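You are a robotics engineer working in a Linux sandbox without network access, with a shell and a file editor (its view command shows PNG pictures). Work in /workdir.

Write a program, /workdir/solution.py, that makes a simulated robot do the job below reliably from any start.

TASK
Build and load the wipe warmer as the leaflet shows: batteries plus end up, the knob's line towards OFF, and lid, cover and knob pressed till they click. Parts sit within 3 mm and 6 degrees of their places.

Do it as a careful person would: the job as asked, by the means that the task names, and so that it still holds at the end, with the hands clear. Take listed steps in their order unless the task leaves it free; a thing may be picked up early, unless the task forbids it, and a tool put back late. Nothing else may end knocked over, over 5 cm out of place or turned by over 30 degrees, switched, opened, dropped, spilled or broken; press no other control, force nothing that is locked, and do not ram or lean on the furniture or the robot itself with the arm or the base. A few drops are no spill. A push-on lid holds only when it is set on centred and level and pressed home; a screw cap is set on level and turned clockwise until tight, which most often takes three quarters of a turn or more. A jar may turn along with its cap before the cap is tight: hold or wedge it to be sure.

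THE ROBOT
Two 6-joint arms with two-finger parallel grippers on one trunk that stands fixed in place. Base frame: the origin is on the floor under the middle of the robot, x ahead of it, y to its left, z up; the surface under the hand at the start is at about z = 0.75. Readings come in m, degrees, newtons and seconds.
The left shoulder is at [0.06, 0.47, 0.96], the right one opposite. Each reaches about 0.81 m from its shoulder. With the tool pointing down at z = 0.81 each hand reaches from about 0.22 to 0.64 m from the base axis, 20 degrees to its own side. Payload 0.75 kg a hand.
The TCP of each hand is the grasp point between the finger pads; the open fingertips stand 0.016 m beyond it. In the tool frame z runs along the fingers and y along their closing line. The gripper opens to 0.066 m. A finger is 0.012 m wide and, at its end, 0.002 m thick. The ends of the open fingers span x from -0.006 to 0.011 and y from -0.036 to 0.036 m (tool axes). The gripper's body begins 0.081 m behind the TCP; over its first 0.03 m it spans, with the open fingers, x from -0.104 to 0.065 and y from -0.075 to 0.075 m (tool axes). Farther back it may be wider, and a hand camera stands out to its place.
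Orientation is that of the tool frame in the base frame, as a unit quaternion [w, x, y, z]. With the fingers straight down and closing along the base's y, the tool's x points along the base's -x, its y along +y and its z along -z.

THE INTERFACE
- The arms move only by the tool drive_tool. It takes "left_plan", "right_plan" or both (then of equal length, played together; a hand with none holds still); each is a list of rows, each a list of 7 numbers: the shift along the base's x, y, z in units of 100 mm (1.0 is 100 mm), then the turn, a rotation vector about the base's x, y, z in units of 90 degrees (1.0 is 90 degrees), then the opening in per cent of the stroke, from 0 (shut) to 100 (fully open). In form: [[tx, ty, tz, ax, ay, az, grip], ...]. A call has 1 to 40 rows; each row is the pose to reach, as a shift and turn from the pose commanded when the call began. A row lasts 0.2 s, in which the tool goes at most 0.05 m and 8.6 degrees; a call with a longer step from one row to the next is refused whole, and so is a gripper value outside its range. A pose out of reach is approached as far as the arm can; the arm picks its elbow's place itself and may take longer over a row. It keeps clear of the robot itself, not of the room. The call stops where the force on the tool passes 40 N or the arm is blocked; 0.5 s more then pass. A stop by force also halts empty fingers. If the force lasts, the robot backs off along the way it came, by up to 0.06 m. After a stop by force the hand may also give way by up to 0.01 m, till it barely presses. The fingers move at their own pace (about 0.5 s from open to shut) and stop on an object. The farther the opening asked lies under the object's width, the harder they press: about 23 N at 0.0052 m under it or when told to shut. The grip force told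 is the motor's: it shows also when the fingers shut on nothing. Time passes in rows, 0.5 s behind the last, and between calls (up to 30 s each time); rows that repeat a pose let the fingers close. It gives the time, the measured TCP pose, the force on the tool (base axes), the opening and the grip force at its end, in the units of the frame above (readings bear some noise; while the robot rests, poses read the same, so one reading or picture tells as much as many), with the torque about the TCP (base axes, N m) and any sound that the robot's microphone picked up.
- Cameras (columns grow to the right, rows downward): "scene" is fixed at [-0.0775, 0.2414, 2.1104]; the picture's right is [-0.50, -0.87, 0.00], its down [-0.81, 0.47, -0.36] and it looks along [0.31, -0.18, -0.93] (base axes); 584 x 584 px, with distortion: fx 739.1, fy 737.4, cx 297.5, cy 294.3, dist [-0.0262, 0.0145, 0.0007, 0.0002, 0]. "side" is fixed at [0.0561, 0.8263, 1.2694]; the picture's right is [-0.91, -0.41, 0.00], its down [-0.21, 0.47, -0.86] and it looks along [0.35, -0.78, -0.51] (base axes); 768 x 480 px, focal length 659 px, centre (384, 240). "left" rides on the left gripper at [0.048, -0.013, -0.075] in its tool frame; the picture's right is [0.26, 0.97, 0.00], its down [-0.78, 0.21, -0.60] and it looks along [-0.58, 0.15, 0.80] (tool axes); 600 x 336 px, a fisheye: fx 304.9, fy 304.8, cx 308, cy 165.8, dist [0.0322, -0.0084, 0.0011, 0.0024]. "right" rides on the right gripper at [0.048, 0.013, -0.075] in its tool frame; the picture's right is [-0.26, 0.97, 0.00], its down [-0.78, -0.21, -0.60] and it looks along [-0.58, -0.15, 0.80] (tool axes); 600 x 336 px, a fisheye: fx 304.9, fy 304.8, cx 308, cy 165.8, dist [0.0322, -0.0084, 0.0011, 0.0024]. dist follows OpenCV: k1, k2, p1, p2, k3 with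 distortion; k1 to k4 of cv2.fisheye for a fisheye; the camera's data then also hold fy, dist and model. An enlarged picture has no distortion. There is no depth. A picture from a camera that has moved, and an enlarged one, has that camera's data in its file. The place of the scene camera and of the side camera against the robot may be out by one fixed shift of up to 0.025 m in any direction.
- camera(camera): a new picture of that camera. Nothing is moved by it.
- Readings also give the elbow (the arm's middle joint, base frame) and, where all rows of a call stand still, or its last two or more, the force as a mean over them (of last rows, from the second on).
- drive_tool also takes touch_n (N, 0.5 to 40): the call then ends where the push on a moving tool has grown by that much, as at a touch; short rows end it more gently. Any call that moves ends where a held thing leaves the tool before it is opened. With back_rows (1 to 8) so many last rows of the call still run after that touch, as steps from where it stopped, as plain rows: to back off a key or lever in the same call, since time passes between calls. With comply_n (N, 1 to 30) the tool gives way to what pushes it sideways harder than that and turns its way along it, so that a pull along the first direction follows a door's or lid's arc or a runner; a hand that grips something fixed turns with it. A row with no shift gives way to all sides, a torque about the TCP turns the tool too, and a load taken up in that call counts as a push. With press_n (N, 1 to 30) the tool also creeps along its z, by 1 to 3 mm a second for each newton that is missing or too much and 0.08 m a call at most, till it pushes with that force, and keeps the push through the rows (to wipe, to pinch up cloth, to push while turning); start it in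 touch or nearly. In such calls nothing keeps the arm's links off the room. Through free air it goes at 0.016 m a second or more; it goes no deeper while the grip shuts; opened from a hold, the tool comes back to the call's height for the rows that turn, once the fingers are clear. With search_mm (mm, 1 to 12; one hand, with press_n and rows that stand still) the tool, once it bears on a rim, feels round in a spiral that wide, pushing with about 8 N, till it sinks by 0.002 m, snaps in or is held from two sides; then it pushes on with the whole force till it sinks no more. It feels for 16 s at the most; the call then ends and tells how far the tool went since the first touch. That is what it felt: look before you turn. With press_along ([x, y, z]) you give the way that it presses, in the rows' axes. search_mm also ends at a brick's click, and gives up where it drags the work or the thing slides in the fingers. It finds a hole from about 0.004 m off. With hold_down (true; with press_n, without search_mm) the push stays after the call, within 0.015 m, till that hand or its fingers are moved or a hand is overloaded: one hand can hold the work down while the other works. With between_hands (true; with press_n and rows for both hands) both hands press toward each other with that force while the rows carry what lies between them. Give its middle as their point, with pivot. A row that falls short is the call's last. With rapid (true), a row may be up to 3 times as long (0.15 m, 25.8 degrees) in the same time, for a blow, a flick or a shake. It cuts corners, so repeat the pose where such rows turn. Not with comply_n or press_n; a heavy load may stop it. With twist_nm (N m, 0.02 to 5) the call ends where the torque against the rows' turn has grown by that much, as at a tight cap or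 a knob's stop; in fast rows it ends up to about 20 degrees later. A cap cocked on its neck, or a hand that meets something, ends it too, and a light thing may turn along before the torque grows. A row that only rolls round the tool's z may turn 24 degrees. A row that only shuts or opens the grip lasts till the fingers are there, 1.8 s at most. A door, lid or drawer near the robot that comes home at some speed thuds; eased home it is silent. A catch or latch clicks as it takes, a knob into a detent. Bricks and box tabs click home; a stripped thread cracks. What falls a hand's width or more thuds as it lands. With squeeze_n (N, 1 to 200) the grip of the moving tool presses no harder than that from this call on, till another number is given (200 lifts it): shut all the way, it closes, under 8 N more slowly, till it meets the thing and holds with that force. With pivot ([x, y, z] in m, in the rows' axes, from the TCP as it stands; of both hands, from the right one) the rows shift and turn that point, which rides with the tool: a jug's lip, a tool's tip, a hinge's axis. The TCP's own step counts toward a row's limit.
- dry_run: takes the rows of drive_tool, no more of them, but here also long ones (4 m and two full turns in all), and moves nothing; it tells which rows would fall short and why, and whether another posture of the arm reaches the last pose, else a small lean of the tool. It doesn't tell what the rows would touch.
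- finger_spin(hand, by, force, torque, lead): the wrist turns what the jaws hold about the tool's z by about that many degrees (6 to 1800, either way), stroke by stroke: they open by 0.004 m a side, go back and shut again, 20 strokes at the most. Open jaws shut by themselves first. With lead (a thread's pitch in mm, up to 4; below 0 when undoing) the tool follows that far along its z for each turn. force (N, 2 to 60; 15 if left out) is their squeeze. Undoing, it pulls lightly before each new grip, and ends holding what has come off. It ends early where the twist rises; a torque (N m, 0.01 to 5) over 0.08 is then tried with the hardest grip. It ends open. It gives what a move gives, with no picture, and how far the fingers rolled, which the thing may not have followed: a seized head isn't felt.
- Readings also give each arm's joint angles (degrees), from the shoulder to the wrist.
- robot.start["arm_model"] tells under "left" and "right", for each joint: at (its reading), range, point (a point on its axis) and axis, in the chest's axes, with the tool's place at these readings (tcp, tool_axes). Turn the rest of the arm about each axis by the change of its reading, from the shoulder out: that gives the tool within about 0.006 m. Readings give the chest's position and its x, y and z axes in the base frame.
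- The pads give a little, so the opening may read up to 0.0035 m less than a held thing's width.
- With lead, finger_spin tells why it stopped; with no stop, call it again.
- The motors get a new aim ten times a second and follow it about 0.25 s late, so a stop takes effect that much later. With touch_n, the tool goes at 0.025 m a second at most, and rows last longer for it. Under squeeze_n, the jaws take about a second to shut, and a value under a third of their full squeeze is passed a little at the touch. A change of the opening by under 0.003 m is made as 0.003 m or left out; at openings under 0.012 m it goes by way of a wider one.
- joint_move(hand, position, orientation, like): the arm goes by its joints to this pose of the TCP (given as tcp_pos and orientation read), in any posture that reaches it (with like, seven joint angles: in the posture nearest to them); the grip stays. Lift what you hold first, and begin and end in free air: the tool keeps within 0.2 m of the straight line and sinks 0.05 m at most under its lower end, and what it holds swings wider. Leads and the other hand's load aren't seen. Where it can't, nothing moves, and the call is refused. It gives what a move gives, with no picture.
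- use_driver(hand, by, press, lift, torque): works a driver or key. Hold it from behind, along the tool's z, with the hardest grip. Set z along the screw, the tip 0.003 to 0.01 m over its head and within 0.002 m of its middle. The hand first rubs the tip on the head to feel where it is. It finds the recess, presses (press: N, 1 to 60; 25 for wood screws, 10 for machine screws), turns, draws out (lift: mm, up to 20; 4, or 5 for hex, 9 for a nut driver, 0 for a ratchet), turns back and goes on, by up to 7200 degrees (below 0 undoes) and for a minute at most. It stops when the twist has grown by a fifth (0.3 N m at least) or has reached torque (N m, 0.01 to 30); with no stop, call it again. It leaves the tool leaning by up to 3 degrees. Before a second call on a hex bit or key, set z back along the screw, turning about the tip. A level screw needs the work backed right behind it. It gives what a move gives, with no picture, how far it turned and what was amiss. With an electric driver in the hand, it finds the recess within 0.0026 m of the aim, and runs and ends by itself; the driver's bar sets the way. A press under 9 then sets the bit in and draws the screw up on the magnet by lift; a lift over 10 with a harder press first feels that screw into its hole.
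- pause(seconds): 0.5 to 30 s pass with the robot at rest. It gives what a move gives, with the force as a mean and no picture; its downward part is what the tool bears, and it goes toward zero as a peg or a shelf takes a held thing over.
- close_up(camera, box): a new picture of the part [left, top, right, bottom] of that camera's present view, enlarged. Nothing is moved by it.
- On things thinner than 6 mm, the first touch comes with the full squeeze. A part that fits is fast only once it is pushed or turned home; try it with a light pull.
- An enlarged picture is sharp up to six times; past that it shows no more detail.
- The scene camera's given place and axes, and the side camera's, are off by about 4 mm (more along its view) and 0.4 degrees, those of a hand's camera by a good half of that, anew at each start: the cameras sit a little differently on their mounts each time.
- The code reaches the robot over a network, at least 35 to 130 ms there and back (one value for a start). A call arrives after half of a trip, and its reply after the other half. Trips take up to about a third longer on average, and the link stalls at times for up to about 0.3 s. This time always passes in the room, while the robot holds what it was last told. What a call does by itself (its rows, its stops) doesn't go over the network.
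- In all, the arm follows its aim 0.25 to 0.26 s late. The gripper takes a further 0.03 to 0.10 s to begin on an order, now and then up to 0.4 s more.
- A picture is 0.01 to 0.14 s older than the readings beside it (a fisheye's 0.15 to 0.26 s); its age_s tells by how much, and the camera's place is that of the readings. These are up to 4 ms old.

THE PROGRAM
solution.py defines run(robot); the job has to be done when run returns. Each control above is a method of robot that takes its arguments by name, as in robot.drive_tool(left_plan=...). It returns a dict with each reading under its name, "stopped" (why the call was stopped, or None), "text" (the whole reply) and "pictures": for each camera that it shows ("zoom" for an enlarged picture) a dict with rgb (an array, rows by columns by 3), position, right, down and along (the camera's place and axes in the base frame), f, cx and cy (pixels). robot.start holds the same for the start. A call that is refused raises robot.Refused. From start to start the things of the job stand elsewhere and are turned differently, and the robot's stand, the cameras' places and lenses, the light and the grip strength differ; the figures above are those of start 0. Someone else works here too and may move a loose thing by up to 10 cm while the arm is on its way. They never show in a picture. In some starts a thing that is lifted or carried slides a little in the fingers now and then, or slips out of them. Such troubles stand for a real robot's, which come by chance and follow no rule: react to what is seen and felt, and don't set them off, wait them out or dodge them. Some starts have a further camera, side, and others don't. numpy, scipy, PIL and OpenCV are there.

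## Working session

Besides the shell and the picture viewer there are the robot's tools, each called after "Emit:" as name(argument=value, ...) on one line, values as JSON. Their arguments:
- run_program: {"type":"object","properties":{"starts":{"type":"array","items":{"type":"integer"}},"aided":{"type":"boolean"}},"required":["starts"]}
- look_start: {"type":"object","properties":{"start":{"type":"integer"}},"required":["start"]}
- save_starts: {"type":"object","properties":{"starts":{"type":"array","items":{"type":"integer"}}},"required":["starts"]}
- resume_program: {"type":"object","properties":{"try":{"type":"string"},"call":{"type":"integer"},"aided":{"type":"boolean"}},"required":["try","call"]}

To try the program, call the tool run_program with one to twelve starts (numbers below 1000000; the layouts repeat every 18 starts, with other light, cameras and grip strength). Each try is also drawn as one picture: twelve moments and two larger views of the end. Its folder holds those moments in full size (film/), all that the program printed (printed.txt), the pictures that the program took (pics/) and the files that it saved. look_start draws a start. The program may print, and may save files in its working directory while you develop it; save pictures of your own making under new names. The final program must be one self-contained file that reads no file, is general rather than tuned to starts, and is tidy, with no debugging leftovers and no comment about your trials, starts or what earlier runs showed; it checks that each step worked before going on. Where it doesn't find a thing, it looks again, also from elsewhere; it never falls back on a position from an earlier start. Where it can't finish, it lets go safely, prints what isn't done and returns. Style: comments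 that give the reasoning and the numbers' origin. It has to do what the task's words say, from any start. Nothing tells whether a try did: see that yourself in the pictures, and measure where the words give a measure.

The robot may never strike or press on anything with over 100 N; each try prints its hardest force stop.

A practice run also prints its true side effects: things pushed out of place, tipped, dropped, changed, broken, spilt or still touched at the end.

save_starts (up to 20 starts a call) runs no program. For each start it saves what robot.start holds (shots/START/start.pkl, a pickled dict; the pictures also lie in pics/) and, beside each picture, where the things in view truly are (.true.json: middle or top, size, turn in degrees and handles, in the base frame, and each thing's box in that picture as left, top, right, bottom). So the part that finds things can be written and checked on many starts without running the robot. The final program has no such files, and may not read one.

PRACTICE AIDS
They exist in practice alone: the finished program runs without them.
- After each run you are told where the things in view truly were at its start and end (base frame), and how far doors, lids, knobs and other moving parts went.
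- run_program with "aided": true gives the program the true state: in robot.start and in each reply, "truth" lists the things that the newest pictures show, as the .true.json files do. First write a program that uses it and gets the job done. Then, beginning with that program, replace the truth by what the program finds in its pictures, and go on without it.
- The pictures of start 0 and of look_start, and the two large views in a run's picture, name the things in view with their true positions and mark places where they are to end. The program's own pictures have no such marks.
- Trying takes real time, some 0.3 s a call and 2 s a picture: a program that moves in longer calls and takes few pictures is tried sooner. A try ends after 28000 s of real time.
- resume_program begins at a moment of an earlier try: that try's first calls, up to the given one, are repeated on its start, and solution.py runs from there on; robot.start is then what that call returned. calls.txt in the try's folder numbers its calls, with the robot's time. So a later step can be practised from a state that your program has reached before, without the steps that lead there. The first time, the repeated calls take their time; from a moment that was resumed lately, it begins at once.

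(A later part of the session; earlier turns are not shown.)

```bash
cd /workdir && cat src/h_bench.py src/i_plan.py src/k_job.py src/z_dev.py
```

```text
# ----------------------------------------------------------------------------
# The bench: what stands where.
# ----------------------------------------------------------------------------

@dataclass(eq=False)
class Thing:
    kind: Kind
    pose: np.ndarray


class Bench:
    def __init__(self, robot):
        self.robot = robot
        self.table = 750.0
        self.housing = None
        self.things = []          # all else that stands loose: parts, trays and the leaflet
        self.seated = []          # (kind, place in the housing) of the parts that are in
        self.assembly = HOUSING.shape

    def seat(self, kind, place):
        """Count a part as in. From now on its edges help to find the housing."""
        self.seated.append((kind, place))
        self.assembly = Shape(HOUSING.shape.size)
        self.assembly.add(HOUSING.shape, np.zeros(3))
        for kind, place in self.seated:
            self.assembly.add(kind.shape, place, 1.0 if kind.clicks else 0.4)

    def obstacles(self, *apart):
        return [(self.assembly if thing is self.housing else thing.kind.shape, thing.pose)
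                for thing in [self.housing] + self.things if thing is not None and thing not in apart]

    def survey(self):
        reply = self.robot.close_up(camera="scene", box=[0, 0, 584, 584])
        view = View(reply["pictures"]["zoom"], camera_pose(reply["pictures"]["zoom"]))
        self.things = []
        rng = np.random.default_rng(1)
        for t in reply["truth"]:
            if t["name"] in NM:
                thing = Thing(NM[t["name"]], moved(tpose(t), np.r_[rng.normal(size=2) * 2 + (12, -9), 0, 0, 0, .4]))
                if thing.kind is HOUSING:
                    self.housing = thing
                else:
                    self.things.append(thing)
                if thing.kind in (HOUSING, TRAY):
                    pixel, depth = view.project(thing.pose[:3, 3])
                    half = 230 * view.f / depth
                    self.robot.close_up(camera="scene", box=[int(v) for v in np.clip(np.r_[pixel - half, pixel + half], 0, 584)])
        pickle.dump(reply["truth"], open("truth.pkl", "wb"))


# ----------------------------------------------------------------------------
# Choosing the arm and the grasp. The housing stands at the edge of both arms'
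# reach, and a tool that leans outwards reaches farther. It leans only about
# the fingers' closing line, so that they stay flat on the part.
# ----------------------------------------------------------------------------

LEANS = np.arange(-32, 33, 4)
FINGER_GAP = 8.0      # each finger's distance from a part before it is gripped
PARTING_GAP = 3.5     # and after it is let go


@dataclass
class Grasp:
    arm: Arm
    pose: np.ndarray      # the tool in the part's frame
    width: float
    twist: float          # the part's turn against its seat; its symmetry makes that the same
    cost: float


def cramp(spare):
    """The cost of little spare room."""
    return np.where(spare > 0, np.maximum(0, 1 - spare / 8) ** 2, np.inf)


class Choices:
    """All the grasps of a part, with what they cost where it lies and at its seat."""

    def __init__(self, bench, part, seat, assembly):
        kind = self.kind = part.kind
        self.part, self.seat = part, seat
        self.grips = np.array([(direction + flip, width) for direction, width in kind.grips for flip in (0, 180)])
        # The fingertip is 9.4 mm wide, so a lean lowers one of its corners.
        self.poses = np.array([[grasp_pose((0, 0, kind.tips + 3 * abs(np.sin(lean * RAD))), direction, lean)
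                                for lean in LEANS] for direction in self.grips[:, 0]])
        around = bench.obstacles(part)
        self.at_part = cramp(np.array([
            room(part.pose @ poses, min(FULL_OPENING, width + 2 * FINGER_GAP), around)
            for poses, width in zip(self.poses, self.grips[:, 1])]))
        self.at_seat = (LEANS / 14) ** 2 + cramp(np.array([
            room(seat @ shift(z=kind.drop) @ poses, width + 2 * PARTING_GAP, assembly)
            for poses, width in zip(self.poses, self.grips[:, 1])]))
        self.twists = self.grips[:, None, 0] - self.grips[:, 0]

    def picking(self, arm):
        """Cost of taking the part, by grip at the seat, grip where it lies, and lean."""
        cost = arm.chain.strain(shift(z=10) @ self.part.pose @ self.poses) + self.at_part
        return np.where(np.abs(wrap(self.twists, self.kind.symmetry))[..., None] < 1, cost, np.inf)

    def costs(self, arm, housings):
        """Cost of the whole step, by pose of the housing, grip at the seat, and lean."""
        tools = housings[:, None, None] @ self.seat @ shift(z=self.kind.mouth + 4) @ self.poses
        return arm.chain.strain(tools) + self.at_seat + self.picking(arm).min(1)

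    def best(self, arms, housing):
        costs = np.array([self.costs(arm, housing[None])[0] for arm in arms])
        side, at_seat, lean = np.unravel_index(costs.argmin(), costs.shape)
        at_part = self.picking(arms[side])[at_seat, :, lean].argmin()
        return Grasp(arms[side], self.poses[at_part, lean], self.grips[at_part, 1],
                     self.twists[at_seat, at_part], costs.min())


# ----------------------------------------------------------------------------
# The job.
# ----------------------------------------------------------------------------

CLEAR_HEIGHT = 108.0     # over the table: the lid's handle, the highest thing, ends at 90


class Job:
    def __init__(self, robot):
        self.arms = [Arm(robot, "left"), Arm(robot, "right")]
        self.bench = Bench(robot)
        self.held = None         # the pose of the held part in the tool frame

    # -- Getting about -------------------------------------------------------

    def travel(self, arm, goal, hanging=0.0):
        """Up, across and down, with so many mm hanging under the fingertips."""
        for other in self.arms:
            if other is not arm and norm(between(other.tool, other.rest)[:3]) > 60 and goal is not arm.rest:
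                self.travel(other, other.rest)
        level = self.bench.table + CLEAR_HEIGHT + hanging
        stops = []
        for pose in (arm.tool, goal):
            rise = level - apply(pose, TIP)[2]
            if rise > 4:
                stops.append(shift(z=rise) @ pose)
        arm.go(*stops, goal)

    def viewpoint(self, arm, target, distance, spin=0.0, sway=0.0, least_lean=0):
        """A pose from which the hand camera sees the target clear of the fingers."""
        out = target - arm.chain.shoulder
        for lean in range(least_lean, 56, 4):
            pose = (flat(*target, np.arctan2(out[1], out[0]) / RAD) @ turn(y=-lean) @ turn(x=sway)
                    @ DOWN @ turn(z=spin) @ shift(*-arm.mount[:3, 3]) @ shift(0.1 * distance, 0, -distance))
            if norm(arm.chain.wrist(pose)) < WORK_STRETCH - 8:
                break
        return arm.chain.within_reach(pose)

    # -- Calibration ---------------------------------------------------------

    def find_mount(self, arm, view):
        """The camera sits a little differently at each start; the open fingers show how."""
        bare = copy.copy(view)
        bare.free, bare.pose = np.full_like(view.free, 255), arm.given_mount
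        return best_fit(bare, finger_shape(arm.width), np.eye(4), np.diag([2.5, 2.5, 3, 0.2, 0.2, 0.2]),
                        reaches=(12, 6, 3))

    def calibrate(self):
        bench = self.bench
        surveyed = bench.housing.pose
        sightings = []
        for arm in self.arms:
            mounts = []
            for distance, spin, sway, lean in ((260, 0, 0, 0), (230, 65, 12, 0), (250, 10, 0, 28), (210, -65, -12, 0)):
                self.travel(arm, self.viewpoint(arm, apply(bench.housing.pose, (0, 0, RIM_Z)), distance, spin, sway, lean))
                view = arm.look()
                mounts.append(self.find_mount(arm, view))
                known = any(seen_by is arm for seen_by, *_ in sightings)
                errors = spread((8, 8, 6, 2, 2, 2) if known else (20, 20, 8, 4, 4, 4), view.pose, bench.housing.pose)
                fit = best_fit(view, bench.assembly, bench.housing.pose, errors, tries=40, reaches=(24, 12, 6, 3))
                dev(view, 'cal', [(bench.assembly, fit.pose)], fit.score, fit.support, mounts[-1].score, mounts[-1].pose[:3, 3])  #DEV
                if fit.score > 0.6:
                    sightings.append((arm, arm.joints, view.pose, fit))
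                    steps = [between(np.eye(4), mount.pose) for mount in mounts]
                    arm.mount = inv(moved(np.eye(4), np.median(steps, axis=0))) @ arm.given_mount
                    self.adjust(sightings, surveyed)
        correction = shift(*(bench.housing.pose - surveyed)[:3, 3])
        for thing in bench.things:
            thing.pose = correction @ thing.pose
        bench.table = bench.housing.pose[2, 3]

    def adjust(self, sightings, surveyed):
        """The joint offsets and the housing's pose that explain all sightings best."""
        sigma = np.array([1, 1, 1.5, 4, 3, 4] * 2 + [20, 20, 2, 1])
        floor = np.diag([0.3, 0.3, 0.4, 0.12, 0.12, 0.12]) ** 2
        scales = [np.linalg.cholesky(np.linalg.inv(np.linalg.inv(fit.information + 1e-4 * np.eye(6)) + floor)).T
                  for *_, fit in sightings]

        def unpack(values):
            values = values * sigma
            return dict(zip(self.arms, (values[:6], values[6:12]))), moved(surveyed, np.insert(values[12:], 3, (0, 0)))

        def misses(values):
            offsets, housing = unpack(values)
            return np.concatenate([
                scale @ between(fit.pose, camera @ inv(arm.chain.tool(joints + offsets[arm]) @ arm.mount) @ housing)
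                for scale, (arm, joints, camera, fit) in zip(scales, sightings)] + [values])

        result = least_squares(misses, np.zeros(16), max_nfev=8)
        offsets, self.bench.housing.pose = unpack(result.x)
        for arm in self.arms:
            arm.offsets = offsets[arm]
        dev(None, 'adjust', None, result.x * sigma, norm(result.fun[:-16].reshape(-1, 6)))  #DEV
        return norm(result.fun[:-16].reshape(-1, 6)).max()

    # -- Looking closely -----------------------------------------------------

    def see_part(self, view, part, sigma, tries=12):
        fit = best_fit(view, part.kind.shape, part.pose, spread(sigma, part.pose, part.pose),
                       self.bench.obstacles(part), tries)
        dev(view, 'part', [(part.kind.shape, fit.pose)], fit.score, fit.support, between(part.pose, fit.pose))  #DEV
        if fit.score < 0.5:
            raise Trouble(f"the {part.kind.name} is not where it was expected")
        part.pose = fit.pose

    def see_held(self, view, arm, part, sigma):
        guess = arm.tool @ self.held
        fit = best_fit(view, part.kind.shape, guess, spread(sigma, arm.tool @ shift(*TIP), guess), reaches=(10, 5, 3), tries=4)
        dev(view, 'held', [(part.kind.shape, fit.pose)], fit.score, fit.support, between(self.held, inv(arm.tool) @ fit.pose))  #DEV
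        part.pose = fit.pose
        self.held = inv(arm.tool) @ fit.pose

    def see_housing(self, view, spot, sigma):
        bench, housing = self.bench, self.bench.housing
        fit = best_fit(view, bench.assembly, housing.pose, spread(sigma, housing.pose @ spot, housing.pose),
                       bench.obstacles(housing), reaches=(12, 6, 3), tries=4)
        dev(view, 'hous', [(bench.assembly, fit.pose)], fit.score, fit.support, between(housing.pose @ spot, fit.pose @ spot))  #DEV
        if fit.score < 0.45:
            raise Trouble("the housing is not where it was expected")
        housing.pose = fit.pose

    # -- One step ------------------------------------------------------------

    def pick(self, part, grasp):
        arm, kind = grasp.arm, part.kind
        arm.opening = FULL_OPENING
        self.travel(arm, shift(z=60) @ part.pose @ grasp.pose)
        self.see_part(arm.look(), part, (6, 6, 2, 0.5, 0.5, 3))
        goal = part.pose @ grasp.pose
        arm.opening = min(FULL_OPENING, grasp.width + 2 * FINGER_GAP)
        arm.go(shift(z=kind.shape.size[2] - kind.tips + 12) @ goal, goal, pace=10)
        miss = arm.settle(goal, TIP, 1.5, tries=2)
        self.held = inv(arm.tool) @ part.pose
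        self.held = shift(y=-apply(self.held, (0, 0, kind.tips))[1]) @ self.held
        arm.grip(0)
        dev(None, 'grip', None, miss, arm.width, between(goal, arm.tool))  #DEV
        if not -4.5 < arm.width - grasp.width < 2.5:
            raise Trouble(f"the fingers did not get the {kind.name}")
        arm.go(shift(z=60) @ goal, pace=15)
        self.see_held(arm.look(), arm, part, (1.5, 0.6, 1.5, 1, 2, 2))

    def insert(self, part, grasp, seat):
        arm, kind, housing = grasp.arm, part.kind, self.bench.housing
        seat = seat @ turn(z=grasp.twist)

        def over(height, aside=(0, 0)):
            return housing.pose @ seat @ shift(*aside, height) @ inv(self.held)

        def foot():
            return (inv(housing.pose @ seat) @ arm.tool @ self.held)[:3, 3]

        self.travel(arm, over(kind.mouth + 22), kind.tips)
        for gap, sigma in ((9, (3, 3, 2, 0.5, 0.5, 1)), (5, (1, 1, 1, 0.3, 0.3, 0.4))):
            view = arm.look()
            self.see_held(view, arm, part, (0.6, 0.3, 0.6, 0.4, 0.8, 0.5))
            self.see_housing(view, seat @ shift(z=kind.mouth), sigma)
            arm.go(over(kind.mouth + gap), pace=6)
        for hop in range(10):
            aside = 0.7 * np.sqrt(max(0, hop - 1)) * np.array([np.cos(2.4 * hop), np.sin(2.4 * hop)])
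            arm.settle(over(kind.mouth + 4, aside), self.held[:3, 3], 1.0)
            before = foot()
            arm.go(over(kind.mouth - 6, aside), pace=2.5, free=False)
            dev(None, 'hop', None, aside, before, foot(), arm.force, truth(self, kind))  #DEV
            if foot()[2] < kind.mouth - 3:
                break
        arm.heard = ""
        arm.go(over(kind.drop - (0 if kind.drop else 3)), pace=5, free=False)
        dev(None, 'down', None, foot(), arm.force, truth(self, kind))  #DEV
        if kind.clicks:
            for push in (8, 15, 22):
                arm.follow([arm.tool] * 3, push=push, free=False)
                dev(None, 'push', None, push, foot(), arm.force, truth(self, kind))  #DEV
                if "click" in arm.heard:
                    break
        arm.follow([arm.tool] * 2, free=False)
        arm.grip(grasp.width + 2 * PARTING_GAP)
        arm.go(shift(z=25) @ arm.tool, pace=10)
        part.pose = housing.pose @ seat

    def check(self, arm, part, seat):
        housing = self.bench.housing
        arm.go(shift(z=max(0, self.bench.table + CLEAR_HEIGHT - apply(arm.tool, TIP)[2])) @ arm.tool)
        arm.opening = FULL_OPENING
        top = seat @ shift(z=part.kind.shape.size[2])
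        self.travel(arm, self.viewpoint(arm, apply(housing.pose, (*seat[:2, 3], RIM_Z)), 160, arm.joints[5]))
        view = arm.look()
        own = inv(housing.pose) @ part.pose
        self.see_housing(view, top, (2, 2, 2, 0.5, 0.5, 1))
        part.pose = housing.pose @ own
        self.see_part(view, part, (1.5, 1.5, 4, 2, 2, 2), tries=4)
        miss = between(own, inv(housing.pose) @ part.pose)
        dev(None, 'check', None, miss, truth(self, part.kind))  #DEV
        self.bench.things.remove(part)
        self.bench.seat(part.kind, seat[:3, 3] + miss[:3])

    def do(self):
        for arm in self.arms:
            arm.start_up()
        bench = self.bench
        bench.survey()
        self.calibrate()
        for kind, seat in STEPS:
            options = [(Choices(bench, part, seat, [(bench.assembly, np.eye(4))]).best(self.arms, bench.housing.pose), part)
                       for part in bench.things if part.kind is kind]
            grasp, part = min(options, key=lambda option: option[0].cost)
            dev(None, '=====', None, kind.name, grasp.arm.side, grasp.cost, tilt_of(grasp.pose), grasp.width)  #DEV
            self.pick(part, grasp)
            self.insert(part, grasp, seat)
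            self.check(grasp.arm, part, seat)


def run(robot):
    robot = Spy(robot)  #DEV
    Job(robot).do()


import pickle, time
np.set_printoptions(precision=1, suppress=True, linewidth=250)
NM={'warmer housing':HOUSING,'heater plate':HEATER,'twin tub':TUB,'wipe stack':STACK,'press plate':PLATE,'warmer lid':LID,'battery':BATTERY,'battery cover':COVER,'heat knob':KNOB,'parts tray':TRAY,'wipe warmer leaflet':LEAFLET}
DEV={'n':0,'t':0,'truth':{},'calls':0,'pics':0}
def tpose(t): return flat(t['centre'][0]*1e3,t['centre'][1]*1e3,t['foot_top_z'][0]*1e3,t['yaw'])@shift(y=-96*('leaflet' in t['name']))
class Spy:
    def __init__(s,r): s.r=r; s.start=r.start; s.Refused=r.Refused
    def __getattr__(s,name):
        def call(**kw):
            r=getattr(s.r,name)(**kw); DEV['calls']+=1; DEV['t']=r.get('t',DEV['t']); DEV['pics']+=name in('close_up','camera')
            if r.get('truth'): DEV['truth']=r['truth']
            extra=[x for x in r['text'].split('\n') if x and not x.startswith(('left_','right_','left joints','right joints','chest','t:','stops so far'))]
            if extra and name not in('close_up','camera'): print('   !!',DEV['calls'],extra)
            return r
        return call
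def truth(job,kind):
    T=DEV['truth']; H=[t for t in T if t['name']=='warmer housing']; P=[t for t in T if NM.get(t['name']) is kind]
    if not H or not P: return ''
    out=[np.r_[(inv(tpose(H[0]))@tpose(t))[:3,3],wrap(t['yaw']-H[0]['yaw']),t['tilt']] for t in P]
    return 'T'+' '.join(str(o) for o in out if norm(o[:2])<130)
def dev(view,tag,items,*info):
    name=''
    if view is not None:
        DEV['n']+=1; name='v%03d'%DEV['n']
        im=view.rgb[...,::-1].copy(); im[view.free==0,0]=90
        for s,p in items:
            for q in Edges(view,s,p).pixel: cv2.circle(im,tuple((q*16).astype(int)),10,(0,0,255),-1,cv2.LINE_AA,4)
        cv2.putText(im,name+tag,(5,20),0,.6,(0,255,255),2); cv2.imwrite(f'{name}_{tag}.jpg',im)
    print(' '.join(' '.join(['c%d'%DEV['calls'],'%.0fs'%DEV['t'],name,tag]+[('%.2f'%v if isinstance(v,(float,np.floating)) else str(v)) for v in info]).split()),flush=True)
```

```bash
cd /workdir && wc runs/010_start15/printed.txt && cut -c1-190 runs/010_start15/printed.txt | head -150
```

```text
  171  2486 11169 runs/010_start15/printed.txt
c7 8s v001 cal 0.90 489.32 0.92 [-0.1 0.3 3.4]
c7 8s adjust [ 0.2 -0.1 -0.1 -2.5 2.2 3.1 0. 0. 0. -0. 0. -0. -24.9 5.4 -0.2 0.2] [0.2]
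c9 11s v002 cal 0.92 585.64 0.86 [-0.1 0.3 3.6]
c9 11s adjust [ 0.8 0.7 -1.2 -2.9 2.4 4.5 0. -0. -0. -0. 0. 0. -18.9 5.1 -1.7 -0.5] [1.8 2.3]
c11 15s v003 cal 0.89 458.80 0.91 [-0.1 0.3 3.3]
c11 15s adjust [ 0.8 0.2 -0.3 -2.9 1.8 4.6 0. 0. -0. -0. 0. -0. -18.7 5.5 -1.9 -0.6] [2.1 2.6 0.9]
c13 20s v004 cal 0.90 566.72 0.92 [-0.1 0.3 3.2]
c13 20s adjust [ 0.5 0.4 -0.4 -2.7 1.7 3.7 -0. 0. 0. 0. 0. 0. -21.1 2.7 -2.6 -0.1] [1.5 4.2 1.4 2.8]
c16 28s v005 cal 0.88 518.40 0.94 [ 1.1 1.2 -3.6]
c16 28s adjust [ 1.2 0.4 -0.4 -2.7 1.8 3.8 -1.2 -0.2 1. 3. -0.5 -4.4 -15. 7.1 -2.5 0.6] [1.5 4.1 1.2 3. 0.6]
c18 34s v006 cal 0.83 503.67 0.95 [ 1.1 1.2 -3.5]
c18 34s adjust [ 1.7 0.4 -0.4 -2.7 1.8 4.1 -1.2 0.9 -0.8 2.9 0.2 -4.6 -11.6 9.6 -2.8 0.7] [1.5 3.9 1.1 3.5 2.2 2.1]
c20 40s v007 cal 0.86 500.63 0.93 [ 1.1 1.2 -3.6]
c20 40s adjust [ 1.6 0.4 -0.4 -2.8 1.7 4.5 -1. 0.6 -0.2 2.6 -0. -3.7 -12.7 9.2 -3.4 0.2] [1.4 3.7 1.4 4.2 1.8 3. 2.3]
c22 46s v008 cal 0.86 520.23 0.94 [ 1.1 1.1 -3.6]
c22 46s adjust [ 1.7 0.4 -0.4 -2.8 1.8 4.8 -0.9 0.5 -0.1 2.5 -0.3 -3.4 -12.1 10. -2.8 -0. ] [1.5 3.7 1.9 4.7 2. 3.4 2.4 3.7]
c22 46s ===== heater plate left 0.20 180.00 5
c25 57s v009 part 0.97 197.78 [-4.4 3.1 3. 0. -0.2 0.3]
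c27 61s grip 0.60 4.30 [-0.3 -0.1 1. -0.1 0. -0. ]
c29 63s v010 held 0.89 127.22 [-0.3 0.1 -0. -0.3 0. -0. ]
c31 70s v011 held 0.89 125.85 [ 0.5 0. -0.1 -0.1 -0.4 -0.1]
c31 70s v012 hous 0.95 299.72 [ 0.6 -0.2 -1.4 0.2 -0. 0.1]
c33 72s v013 held 0.90 128.27 [-0. 0. 0.3 -0.1 -0.1 0. ]
c33 72s v014 hous 0.96 195.35 [ 0.2 -0.4 1.2 -0.2 -0.1 0. ]
c36 76s hop [0. 0.] [ 0.2 -0.7 57.1] [ 1. -0.9 45.8] [0. 0.6 0.3] T[ -39. 1.2 54. -180. 1. ]
c37 80s down [-0.3 -1. -1.2] [-1.3 1.5 4.8] T[ -37.6 1.1 8. -180. 1. ]
c43 87s v015 hous 0.95 599.71 [-0.5 0.3 -0.3 -0.1 -0.1 0.2]
c43 87s v016 part 0.93 127.32 [-0.1 -0.5 -1.8 0.8 -1.4 -0.9]
c43 87s check [ 0.2 -0.4 -1.8 1.5 -0.6 -0.9] T[ -37.6 1.1 8. -180. 0. ]
c43 87s ===== twin tub left 0.20 180.00 15.20
c45 93s v017 part 0.83 400.73 [-4.9 2.6 2.6 -0.1 -0.8 0.2]
c47 98s grip 0.53 14.20 [-0.2 0.4 -0.2 -0. -0. -0. ]
c49 100s v018 held 0.83 302.46 [ 0.5 0.2 0.7 -0.3 0.8 0.1]
c51 106s v019 held 0.80 291.72 [ 0.1 -0. 0.1 0. 0.1 0. ]
c51 106s v020 hous 0.95 158.80 [ 0.3 -0. 0.3 0.1 0. -0.1]
c53 108s v021 held 0.80 292.17 [ 0. -0. 0.1 0. 0. 0. ]
c53 108s v022 hous 0.96 162.10 [-0.1 0.1 0. -0.1 -0.1 -0.1]
c55 112s hop [0. 0.] [ 0.6 -0. 52.6] [ 0.6 -0.6 43.2] [-0.1 3.3 0. ] T[ -39. 1.2 57. -180. 0. ]
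c56 115s down [-0.3 -0.4 -1.8] [-0.4 -1.6 3.4] T[ -37.6 1.1 12. -180. 0. ]
c62 122s v023 hous 0.95 602.87 [-0.4 -0.1 -0.5 0.1 0.1 0. ]
c62 122s v024 part 0.74 353.85 [-1.6 2.5 3.7 2.6 4. 0.2]
c62 122s check [-2.8 1. 3.7 -0.3 4.7 0.2] T[ -37.6 1.1 12. -180. 0. ]
c62 122s ===== wipe stack left 0.86 180.00 53
c64 128s v025 part 1.00 125.21 [-3. 1.3 0.7 -0.1 0.4 0.4]
c66 132s grip 0.18 51.60 [-0.1 0.2 -0.1 0. -0. 0.2]
c68 134s v026 held 0.98 111.32 [-0.3 0.1 0.3 0.1 -0.6 0.1]
c70 141s v027 held 0.96 109.42 [ 0.1 -0.1 -0.2 0. 0.1 0.1]
c70 141s v028 hous 0.89 326.93 [ 0.5 -0.5 1. 0.1 0. -0. ]
c72 143s v029 held 0.97 109.95 [-0. 0.1 0.1 0.1 -0.1 0. ]
c72 143s v030 hous 0.88 305.69 [ 0.1 -0.1 0.2 0.1 0. 0. ]
c75 148s hop [0. 0.] [-0.7 0.3 43.8] [-0.9 0.4 34.6] [ 0.5 -0.7 1.3] T[ -72. -0.4 52. -180. 1. ]
c76 149s down [-0.7 0.4 27.9] [ 0.6 -1. 0.9] T[ -72. -0.4 45. -180. 1. ]
c82 156s v031 hous 0.84 629.80 [ 0.3 -0.6 -0.5 -0.3 -0.1 0. ]
c82 156s v032 part 1.00 53.99 [ 0.7 -1.2 -2.2 0.9 0.5 0.1]
c82 156s check [ 1.3 -0.6 -2.2 0.4 1. 0.1] T[ -72. -0.4 16. -180. 0. ]
c82 156s ===== wipe stack left 0.90 180.00 53
c84 162s v033 part 1.00 125.32 [-2.2 -1. 0.8 -0. 0.2 0.3]
c86 167s grip 1.06 51.60 [-0.2 -0.4 0.8 -0.1 -0. 0.2]
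c88 169s v034 held 1.00 113.38 [-0.3 0.3 -0.3 0.1 -0.6 -0.3]
c90 176s v035 held 0.96 108.54 [ 0. -0.2 -0.2 0. -0.1 0.2]
c90 176s v036 hous 0.88 488.41 [-0.5 1. -1.1 -0. 0.1 0. ]
c92 178s v037 held 0.98 110.62 [ 0. 0. -0.1 0. 0. -0. ]
c92 178s v038 hous 0.87 450.38 [ 0.1 0.3 0.7 0. -0. -0. ]
c96 185s hop [0. 0.] [-0. 0.5 44.2] [-0.5 0.4 33.6] [-0.1 -0.1 0.8] T[ -2.8 0.3 51. -180. 1. ] [ -72. -0.4 16. -180. 0. ]
c97 186s down [-0.4 0.1 27.3] [ 0. -1. 0.7] T[ -2.8 0.3 44. -180. 1. ] [ -72. -0.4 16. -180. 0. ]
c103 193s v039 hous 0.83 690.50 [-0.2 0.2 -0.1 -0.1 -0.2 -0. ]
c103 193s v040 part 0.91 49.10 [ 0.1 -0.4 -1.3 1.2 0.2 0.2]
c103 193s check [ 0.4 -0.3 -1.3 0.8 0.9 0.2] T[ -3.6 -0.3 16. -180. 0. ] [ -72. -0.4 16. -180. 0. ]
c103 193s ===== press plate right 0.74 172.00 22
c106 203s v041 part 0.95 208.33 [ 1.7 0.9 0.2 -0.3 -0.3 -0.4]
c108 207s grip 0.56 21.20 [ 0.2 -0. 0.4 -0.1 0. -0.3]
c110 209s v042 held 0.90 137.35 [ 0.4 0.2 -0.7 0.5 0. -0.4]
c112 215s v043 held 0.85 130.45 [-0.3 -0.2 0.4 0. -0.3 -0.1]
c112 215s v044 hous 0.83 336.46 [-0.6 -0.9 -0.2 -0.4 0.7 -0. ]
c114 217s v045 held 0.87 132.94 [ 0. 0. -0.1 -0.1 0.2 0.1]
c114 217s v046 hous 0.84 328.46 [ 0.2 0.3 0.6 0.4 0. -0. ]
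c119 225s hop [0. 0.] [ 0.2 -0.1 13.3] [ 0.1 -0.8 4.1] [0.8 1.4 0.9] T[-72.8 -1. 51. 0. 1. ]
c120 226s down [-0.1 0.8 -1.3] [-2.9 -5.4 0.3] T[-73.2 1.2 46. 0. 1. ]
c126 234s v047 hous 0.84 685.74 [ 0. 0.4 -0.3 0.1 -0.1 -0.1]
c126 234s v048 part 0.97 135.30 [ 0.3 0.2 -1.7 0.2 0.1 -0.1]
c126 234s check [ 0.1 0.4 -1.7 0.1 0.2 -0.1] T[-72.6 0.4 46. 0. 0. ]
c126 234s ===== press plate right 0.64 176.00 22
c128 239s v049 part 0.92 204.79 [-0. 0.8 1.1 -0.4 -0.3 -0.3]
c131 245s grip 0.81 21.20 [ 0.5 -0.3 1.2 -0.2 -0.3 0.2]
c133 247s v050 held 0.88 137.23 [ 0.7 0.2 -0.5 0.3 0. 0. ]
c135 252s v051 held 0.87 134.28 [-0.2 -0.2 0.3 0.2 -0.2 -0. ]
c135 252s v052 hous 0.87 437.92 [-1.2 -1.6 -0.7 -0.5 0.1 0.1]
c137 254s v053 held 0.86 133.15 [ 0. -0. -0.1 0.1 0.1 -0. ]
c137 254s v054 hous 0.84 362.80 [ 0.2 1.1 1.1 0.1 0.2 -0. ]
c140 259s hop [0. 0.] [-0.5 -0.4 14.4] [-0.1 -1.1 4.4] [ 0.1 -0.4 0.4] T[-3. -1.1 50. 0. 2. ] [-72.6 0.4 46. 0. 0. ]
c141 261s down [ 0.3 -0.7 -0.5] [-1.3 -3.1 3. ] T[-3.6 -0.3 46. 0. 1. ] [-72.6 0.4 46. 0. 0. ]
c147 268s v055 hous 0.83 760.41 [ 0. -0.4 -0.2 0.3 -0.8 -0. ]
c147 268s v056 part 0.95 101.94 [-0.4 -0.1 -3.1 0.8 -0.2 -0.2]
c147 268s check [-0.3 -0.3 -3.1 0.7 0.3 -0.2] T[-4.4 -0.9 46. 0. 0. ] [-73.4 -0.2 46. -1. 0. ]
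c147 268s ===== lid right 0.41 172.00 12
c149 272s v057 part 0.97 330.57 [ 0.9 1.4 0.2 0. -0.1 -0.4]
c152 278s grip 0.63 11.00 [ 0.3 -0.7 1.2 0.3 -0.2 -0.4]
c154 280s v058 held 0.98 256.71 [ 0.2 0.1 -0.2 -0. 0. 0. ]
c156 284s v059 held 0.95 247.80 [-0. 0. 0.1 -0.1 0.1 -0. ]
c156 284s v060 hous 0.86 174.31 [ 0.2 0.7 -0.7 -0.1 -0. 0.1]
c158 287s v061 held 0.93 243.12 [ 0.1 0.1 0.1 -0.1 0. 0. ]
c158 287s v062 hous 0.82 99.72 [-0. -0.3 0.7 0.2 0.2 0.1]
c164 296s hop [0. 0.] [ 0.4 -0.6 11.5] [0.1 0.5 1.4] [2.2 4.2 7.6] T[-38.4 0.4 59. 0. 0. ]
c165 298s down [0.1 0.6 1.5] [1.1 0.2 4.9] T[-38.4 0.4 59. 0. 0. ]
c166 299s push 8 [-0. 0.3 1.4] [2.2 4.3 7.9] T[-38.4 0.4 59. 0. 0. ]
c167 301s push 15 [-0. -0.3 1.1] [-0.8 -2. 13.7] T[-38.4 0.4 58. 0. 0. ]
   !! 168 ['heard: snap']
c168 302s push 22 [0.2 0. 0.3] [ 0. -0.8 18.2] T[-38.4 0.4 58. 0. 0. ]
c174 310s v063 hous 0.93 230.70 [ 0.1 0.2 0.3 0.1 0. -0. ]
c174 310s v064 part 0.93 286.50 [ 0.3 -0.4 0.7 -0.4 -0.2 -0.4]
c174 310s check [ 0.5 -0.1 0.7 -0.2 -0.4 -0.4] T[-38.4 0.4 58. 0. 0. ]
c174 310s ===== battery right 1.11 172.00 26
c176 314s v065 part 0.96 103.22 [ 1.1 -0.1 0.2 -0.4 0.3 -0. ]
c179 320s grip 0.88 24.60 [0. 1.1 0.4 0.1 0.1 0. ]
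c181 322s v066 held 0.93 100.72 [ 0.4 -0.6 -0.1 0.4 0.6 -0.2]
c183 326s v067 held 0.83 90.24 [-0. -0.1 0.1 -0. 0.1 -0. ]
c183 326s v068 hous 0.85 332.31 [-0.5 -1.6 -0.7 -0.4 0.1 -0.1]
c185 328s v069 held 0.85 91.33 [ 0.2 0.2 -0.2 -0.3 0.1 0.1]
c185 328s v070 hous 0.85 276.04 [ 0.1 0.3 0.5 -0.1 -0. -0.1]
c191 338s hop [0. 0.] [ 0.2 -0.1 44.8] [ 0.2 0.8 37.1] [1.7 1.3 1.3] T[ 74.7 5.1 65. -61. 1. ]
c192 340s down [-0.5 0.7 7.1] [0.7 1.2 1.2] T[ 74.7 5.1 36. -61. 1. ]
c198 347s v071 hous 0.86 325.63 [ 0.3 0.2 0.8 -0.2 -0.3 -0.1]
c198 347s v072 part 0.98 55.80 [ 0.4 0.3 -4. -0.6 0.7 -0. ]
c198 347s check [ 0.1 0.5 -4. -0.9 0.2 -0. ] T[ 74.7 5.1 28. -61. 0. ]
c198 347s ===== battery right 2.15 164.00 26
c200 352s v073 part 0.93 107.54 [-0.3 1. 0.3 -0.1 -0. 0. ]
c204 358s grip 1.41 24.60 [ 0.4 0.2 1.7 -0. -0.1 0.1]
c206 360s v074 held 0.93 106.70 [ 0.3 0. -0.8 -0.3 0.7 0.3]
c208 365s v075 held 0.87 99.94 [ 0.1 0.1 -0. -0.1 0.1 0. ]
c208 365s v076 hous 0.86 345.90 [-0.6 -0.6 -1.4 0.2 -0.1 0.1]
c210 367s v077 held 0.84 96.57 [ 0.1 -0. -0. -0.1 0.2 0. ]
c210 367s v078 hous 0.79 267.37 [ 0.9 -0.3 1.1 -0.1 -0.1 -0.2]
c212 371s hop [0. 0.] [ 0.5 -0.3 45.2] [ 0.9 0.3 37.1] [0.8 1. 1.9] T[ 74.7 5.1 28. -61. 0. ] [ 75.4 33.5 65. -45. 1. ]
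c213 374s down [-0.1 0. 8.4] [0.8 0.9 1.4] T[ 74.7 5.1 28. -61. 0. ] [ 75.5 34.9 37. -45. 1. ]
c219 381s v079 hous 0.84 311.50 [-0.5 0.1 0.3 -0.2 -0.1 -0.1]
c219 381s v080 part 0.97 53.60 [ 0.6 0.7 -3.4 -0.9 0.9 -0. ]
c219 381s check [-0. 0.9 -3.4 -1.3 0.2 -0. ] T[ 74.7 5.1 28. -61. 0. ] [ 74.9 35.7 28. -50. 0. ]
c219 381s ===== battery cover right 0.92 172.00 43
c221 385s v081 part 0.90 96.50 [-0.2 2.4 0.4 0.1 0.3 -0.4]
c225 392s grip 0.54 41.80 [-0.2 -0.1 0.2 0.1 -0. 0.2]
c227 394s v082 held 1.00 96.09 [ 0.9 0.1 -0.9 -0.1 -1.2 -0.3]
c229 399s v083 held 0.87 83.25 [ 0. -0.2 -0.1 0.1 0.2 -0. ]
c229 399s v084 hous 0.86 162.48 [-0.9 0.8 -0.6 0.2 -0.2 0.4]
c231 402s v085 held 0.82 79.81 [-0.1 0.1 0.2 0. -0. -0.2]
c231 402s v086 hous 0.91 146.61 [ 0.6 -0.2 0.5 0. -0. -0.1]
c233 405s hop [0. 0.] [0. 0.2 9. ] [0.4 0.1 1.2] [-0.9 -0.4 0.1] T[74.4 20.1 65. -1. 1. ]
c234 407s down [0.7 0.4 0.1] [-3. -3.3 7.3] T[75.2 20.7 65. -1. 1. ]
c235 408s push 8 [0.4 0.3 0.2] [3.3 3.2 8.9] T[75.2 20.7 65. -1. 1. ]
c236 410s push 15 [ 0.5 -0.1 -0.1] [ 0.4 -1.8 15.8] T[74.4 20.1 65. -1. 1. ]
   !! 237 ['heard: snap']
```

```bash
cd /workdir && cut -c1-190 runs/010_start15/printed.txt | tail -22; ls runs/010_start15 | head -20; ls runs/010_start15/pics | head; ls -la runs/010_start15/*.png; stat -c '%y %n' runs/010_start15/v001_cal.jpg runs/010_start15/printed.txt
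```

```text
   !! 237 ['heard: snap']
c237 411s push 22 [ 0.6 -0.1 -1. ] [ 3.2 2.3 21.8] T[74.4 20.1 64. -1. 0. ]
c243 419s v087 hous 0.84 184.80 [-0. 0.5 0.4 -0.4 -0.1 -0.1]
c243 419s v088 part 0.97 96.02 [ 1.2 1.1 -3.7 1.4 -0.1 -0.7]
c243 419s check [ 0.2 1.6 -3.7 1.1 0.8 -0.7] T[74.4 20.1 64. -1. 0. ]
c243 419s ===== knob right 0.05 180.00 27
c245 424s v089 part 0.89 75.87 [-3.4 0.3 3.4 -0.2 -0.2 2.4]
c247 428s grip 0.63 27.00 [-0.9 -0.2 0.8 0.1 -0.1 0.1]
c249 430s v090 held 0.93 84.97 [-0.3 -0.1 1. -0.1 0.6 3. ]
c251 434s v091 held 0.97 87.72 [ 0.1 0.1 -0.4 -0. -0.2 0. ]
c251 434s v092 hous 0.84 208.54 [-0.8 0.2 1.1 0.3 -0.4 -0. ]
c253 437s v093 held 0.97 88.04 [ 0. -0. -0.1 -0. -0.1 0.1]
c253 437s v094 hous 0.85 193.74 [ 0. -0.2 0.1 0.1 -0.1 0. ]
c255 441s hop [0. 0.] [ 0.4 -0.1 15.9] [0.9 0.4 5.5] [ 0.9 -0.6 2. ] T[ 73.9 -36.1 71. -1. 2. ]
c256 442s down [ 0.8 0.4 -0.5] [2.3 0.4 4.7] T[ 74.7 -35.5 65. -1. 2. ]
c257 444s push 8 [ 0.9 0. -0.6] [-2. -2.8 6.3] T[ 74.7 -35.5 65. -1. 1. ]
c258 446s push 15 [ 1. 0.4 -1. ] [ 4.3 3.2 16.5] T[ 74.7 -35.5 65. -1. 1. ]
   !! 259 ['heard: snap']
c259 447s push 22 [ 1.2 0.4 -1.9] [ 3.8 4.2 21.7] T[ 74.7 -35.5 64. -1. 0. ]
c265 454s v095 hous 0.88 329.89 [ 1.4 1. -0.4 0.1 0.4 0.1]
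c265 454s v096 part 0.91 91.89 [ 0.2 -0.4 1.4 1.4 -1. 2. ]
c265 454s check [ 0.4 -0.1 1.4 1.8 0.1 2. ] T[ 74.7 -35.5 64. -1. 0. ]
calls.txt
film
film.png
pics
printed.txt
solution.py
truth.pkl
v001_cal.jpg
v002_cal.jpg
v003_cal.jpg
v004_cal.jpg
v005_cal.jpg
v006_cal.jpg
v007_cal.jpg
v008_cal.jpg
v009_part.jpg
v010_held.jpg
v011_held.jpg
v012_hous.jpg
v013_held.jpg
000_left.json
000_left.png
000_right.json
000_right.png
000_scene.json
000_scene.png
000_side.json
000_side.png
003_zoom.json
003_zoom.png
-rw-r--r-- 1 agent agent 1194146 Jan  1  1970 runs/010_start15/film.png
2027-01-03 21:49:33.495402368 +0000 runs/010_start15/v001_cal.jpg
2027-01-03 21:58:11.311942733 +0000 runs/010_start15/printed.txt
```

View /workdir/runs/010_start15/film.png

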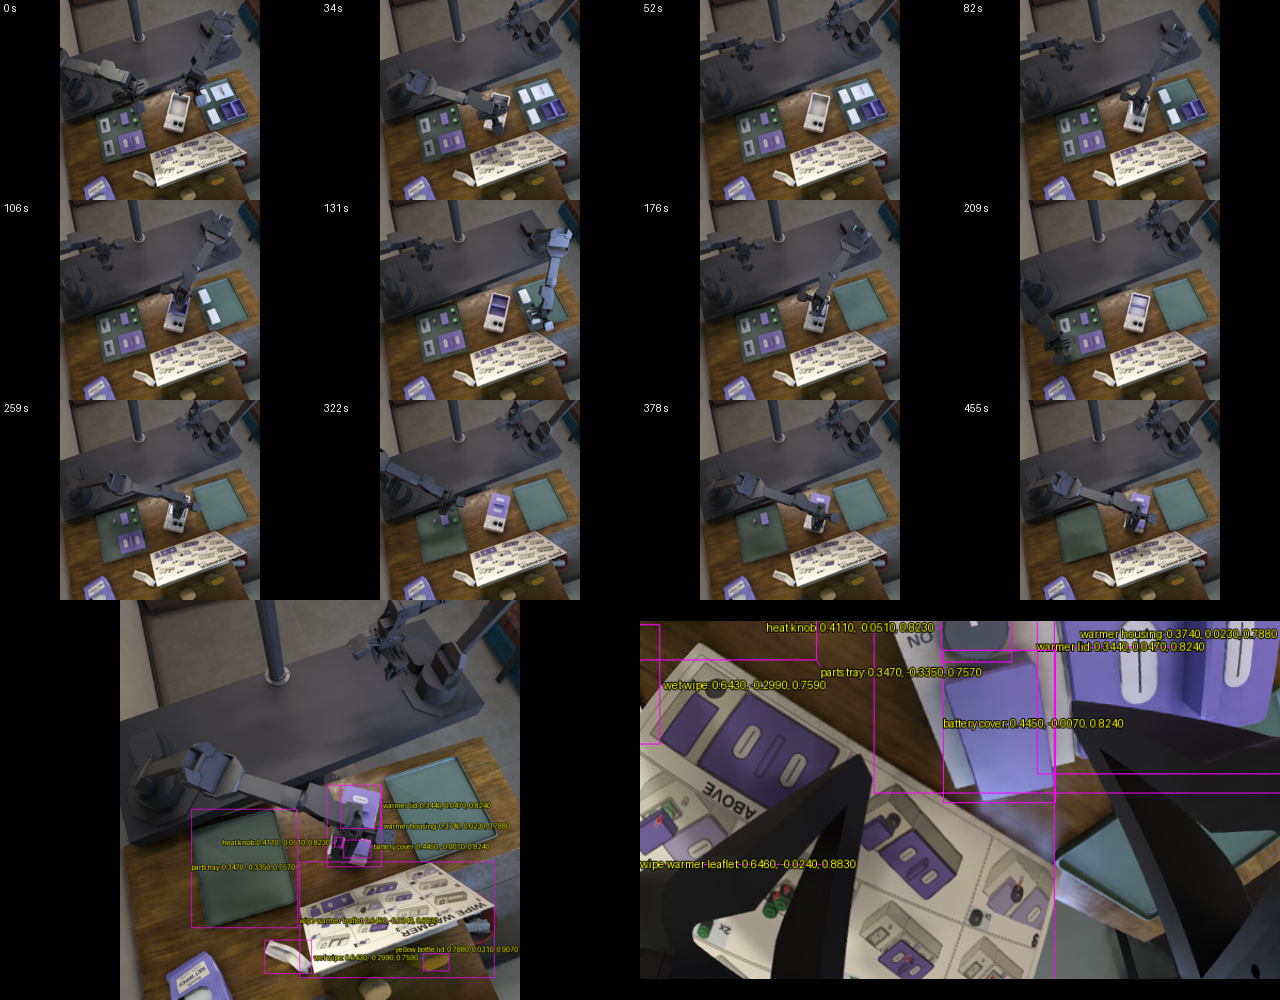

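```bash
cd /workdir
python3 mont.py tmp/m.png 6 0.55 $(for i in $(seq 0 17); do ls shots/$i/pics/*scene.png; done); cat mont.py; cat tmp/plan0.py
```

```text
import sys, cv2, numpy as np
def mont(files, out, cols=2, scale=1.0):
    ims=[cv2.imread(f) if isinstance(f,str) else f for f in files]
    ims=[cv2.resize(i,None,fx=scale,fy=scale,interpolation=cv2.INTER_AREA if scale<1 else cv2.INTER_CUBIC) for i in ims]
    h=max(i.shape[0] for i in ims); w=max(i.shape[1] for i in ims)
    rows=(len(ims)+cols-1)//cols
    M=np.zeros((rows*h,cols*w,3),np.uint8)
    for k,i in enumerate(ims):
        r,c=divmod(k,cols); M[r*h:r*h+i.shape[0],c*w:c*w+i.shape[1]]=i
    cv2.imwrite(out,M)
if __name__=='__main__':
    mont(sys.argv[4:],sys.argv[1],int(sys.argv[2]),float(sys.argv[3]))
for f in 'a_base b_shape c_parts d_vision e_kin f_hand'.split(): exec(open(f'/workdir/src/{f}.py').read())
import pickle,sys
np.set_printoptions(precision=1,suppress=True,linewidth=200)
TT=pickle.load(open('truth18.pkl','rb'))
def tpose(t): return flat(t['centre'][0]*1e3,t['centre'][1]*1e3,t['foot_top_z'][0]*1e3,t['yaw'])
NM={'warmer housing':HOUSING,'heater plate':HEATER,'twin tub':TUB,'wipe stack':STACK,'press plate':PLATE,'warmer lid':LID,'battery':BATTERY,'battery cover':COVER,'heat knob':KNOB,'parts tray':TRAY}
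st=pickle.load(open('shots/0/start.pkl','rb')); CH=[Chain(st,h) for h in('left','right')]
LEANS=np.arange(-32,33,4)
def cramp(r): return np.where(r>0,np.maximum(0,1-r/8)**2,np.inf)
def grasps(k):
    D=np.array([(d+a,w) for d,w in k.grips for a in(0,180)])
    return D,np.array([[grasp_pose((0,0,k.tips+4.7*abs(np.sin(l*RAD))),d,l) for l in LEANS] for d,w in D])
for s,T in TT.items():
    th=[(NM[t['name']],tpose(t)) for t in T if t['name'] in NM]; H=[p for k,p in th if k is HOUSING][0]; trays=[p for k,p in th if k is TRAY]
    if len(trays)<2: print(s,'tray missing'); continue
    loose=[x for x in th if x[0].grips]; seated=[(HOUSING.shape,np.eye(4))]
    C=np.array([moved(H,np.array([x,y,0,0,0,a])) for x in range(-105,106,15) for y in range(-135,136,15) for a in range(-90,91,10)])
    fp=np.c_[outline(226,116,9,20)[0],np.zeros(len(outline(226,116,9,20)[0]))+5]
    P=fp@C[:,:3,:3].swapaxes(1,2)+C[:,None,:3,3]
    hull=cv2.convexHull(np.vstack([apply(t,[[a*135,b*150,0] for a in(-1,1) for b in(-1,1)]) for t in trays]+[apply(H,fp)])[:,:2].astype(np.float32))[:,0]
    ed=unit(np.roll(hull,-1,0)-hull); ins=((P[:,:,None,:2]-hull)*ed[:,::-1]*(-1,1)).sum(-1).min((1,2))
    ok=(ins>-.1)
    for t in trays: ok&=TRAY.shape.distance(apply(inv(t),P)).min(1)>8
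    D=np.array([between(H,c) for c in C]); ok|=norm(D)<1e-6; C=C[ok];D=D[ok]
    cost=[];lean=[]
    for k,seat in STEPS:
        c=[x for x in loose if x[0] is k]
        if not c: continue
        x=c[0]; loose=[y for y in loose if y is not x]; Dg,G=grasps(k)
        same=abs(wrap(Dg[:,None,0]-Dg[:,0],k.symmetry))<1
        r1=np.array([room(x[1]@g,min(66,w+14),[(y[0].shape,y[1]) for y in loose]+[(TRAY.shape,t) for t in trays]) for g,(d,w) in zip(G,Dg)])
        r2=np.array([room(seat@shift(z=k.drop)@g,w+6,seated) for g,(d,w) in zip(G,Dg)])
        tot=[]
        for ch in CH:
            pk=ch.strain(shift(z=10)@x[1]@G)+cramp(r1); pk=np.where(same[:,:,None],pk[None],np.inf).min(1)
            tot.append(pk+cramp(r2)+(LEANS/14)**2+ch.strain(C[:,None,None]@seat@shift(z=k.mouth+4)@G) if np.isfinite(pk).any() else np.full((len(C),)+pk.shape,np.inf))
        tot=np.array(tot).min((0,2)); cost.append(tot.min(1)); lean.append(LEANS[tot.argmin(1)])
        seated.append((k.shape,seat))
    cost=np.array(cost);lean=np.where(np.isfinite(cost),lean,99); i0=norm(D).argmin()
    for nm,sl in (('L',slice(0,4)),('R',slice(4,None))):
        out=[]
        for lim in (0,30,90):
            t=cost[sl].sum(0)+np.where(abs(D[:,5])<=lim,0,np.inf)+norm(D[:,:2])/100+abs(D[:,5])/40; i=t.argmin() if lim else i0
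            out.append('%s %.0f %s'%(D[i,[0,1,5]].round().astype(int),cost[sl,i].sum(),lean[sl,i]) if np.isfinite(t[i]) or not lim else 'no')
        print(s,nm,' | '.join(out))
```

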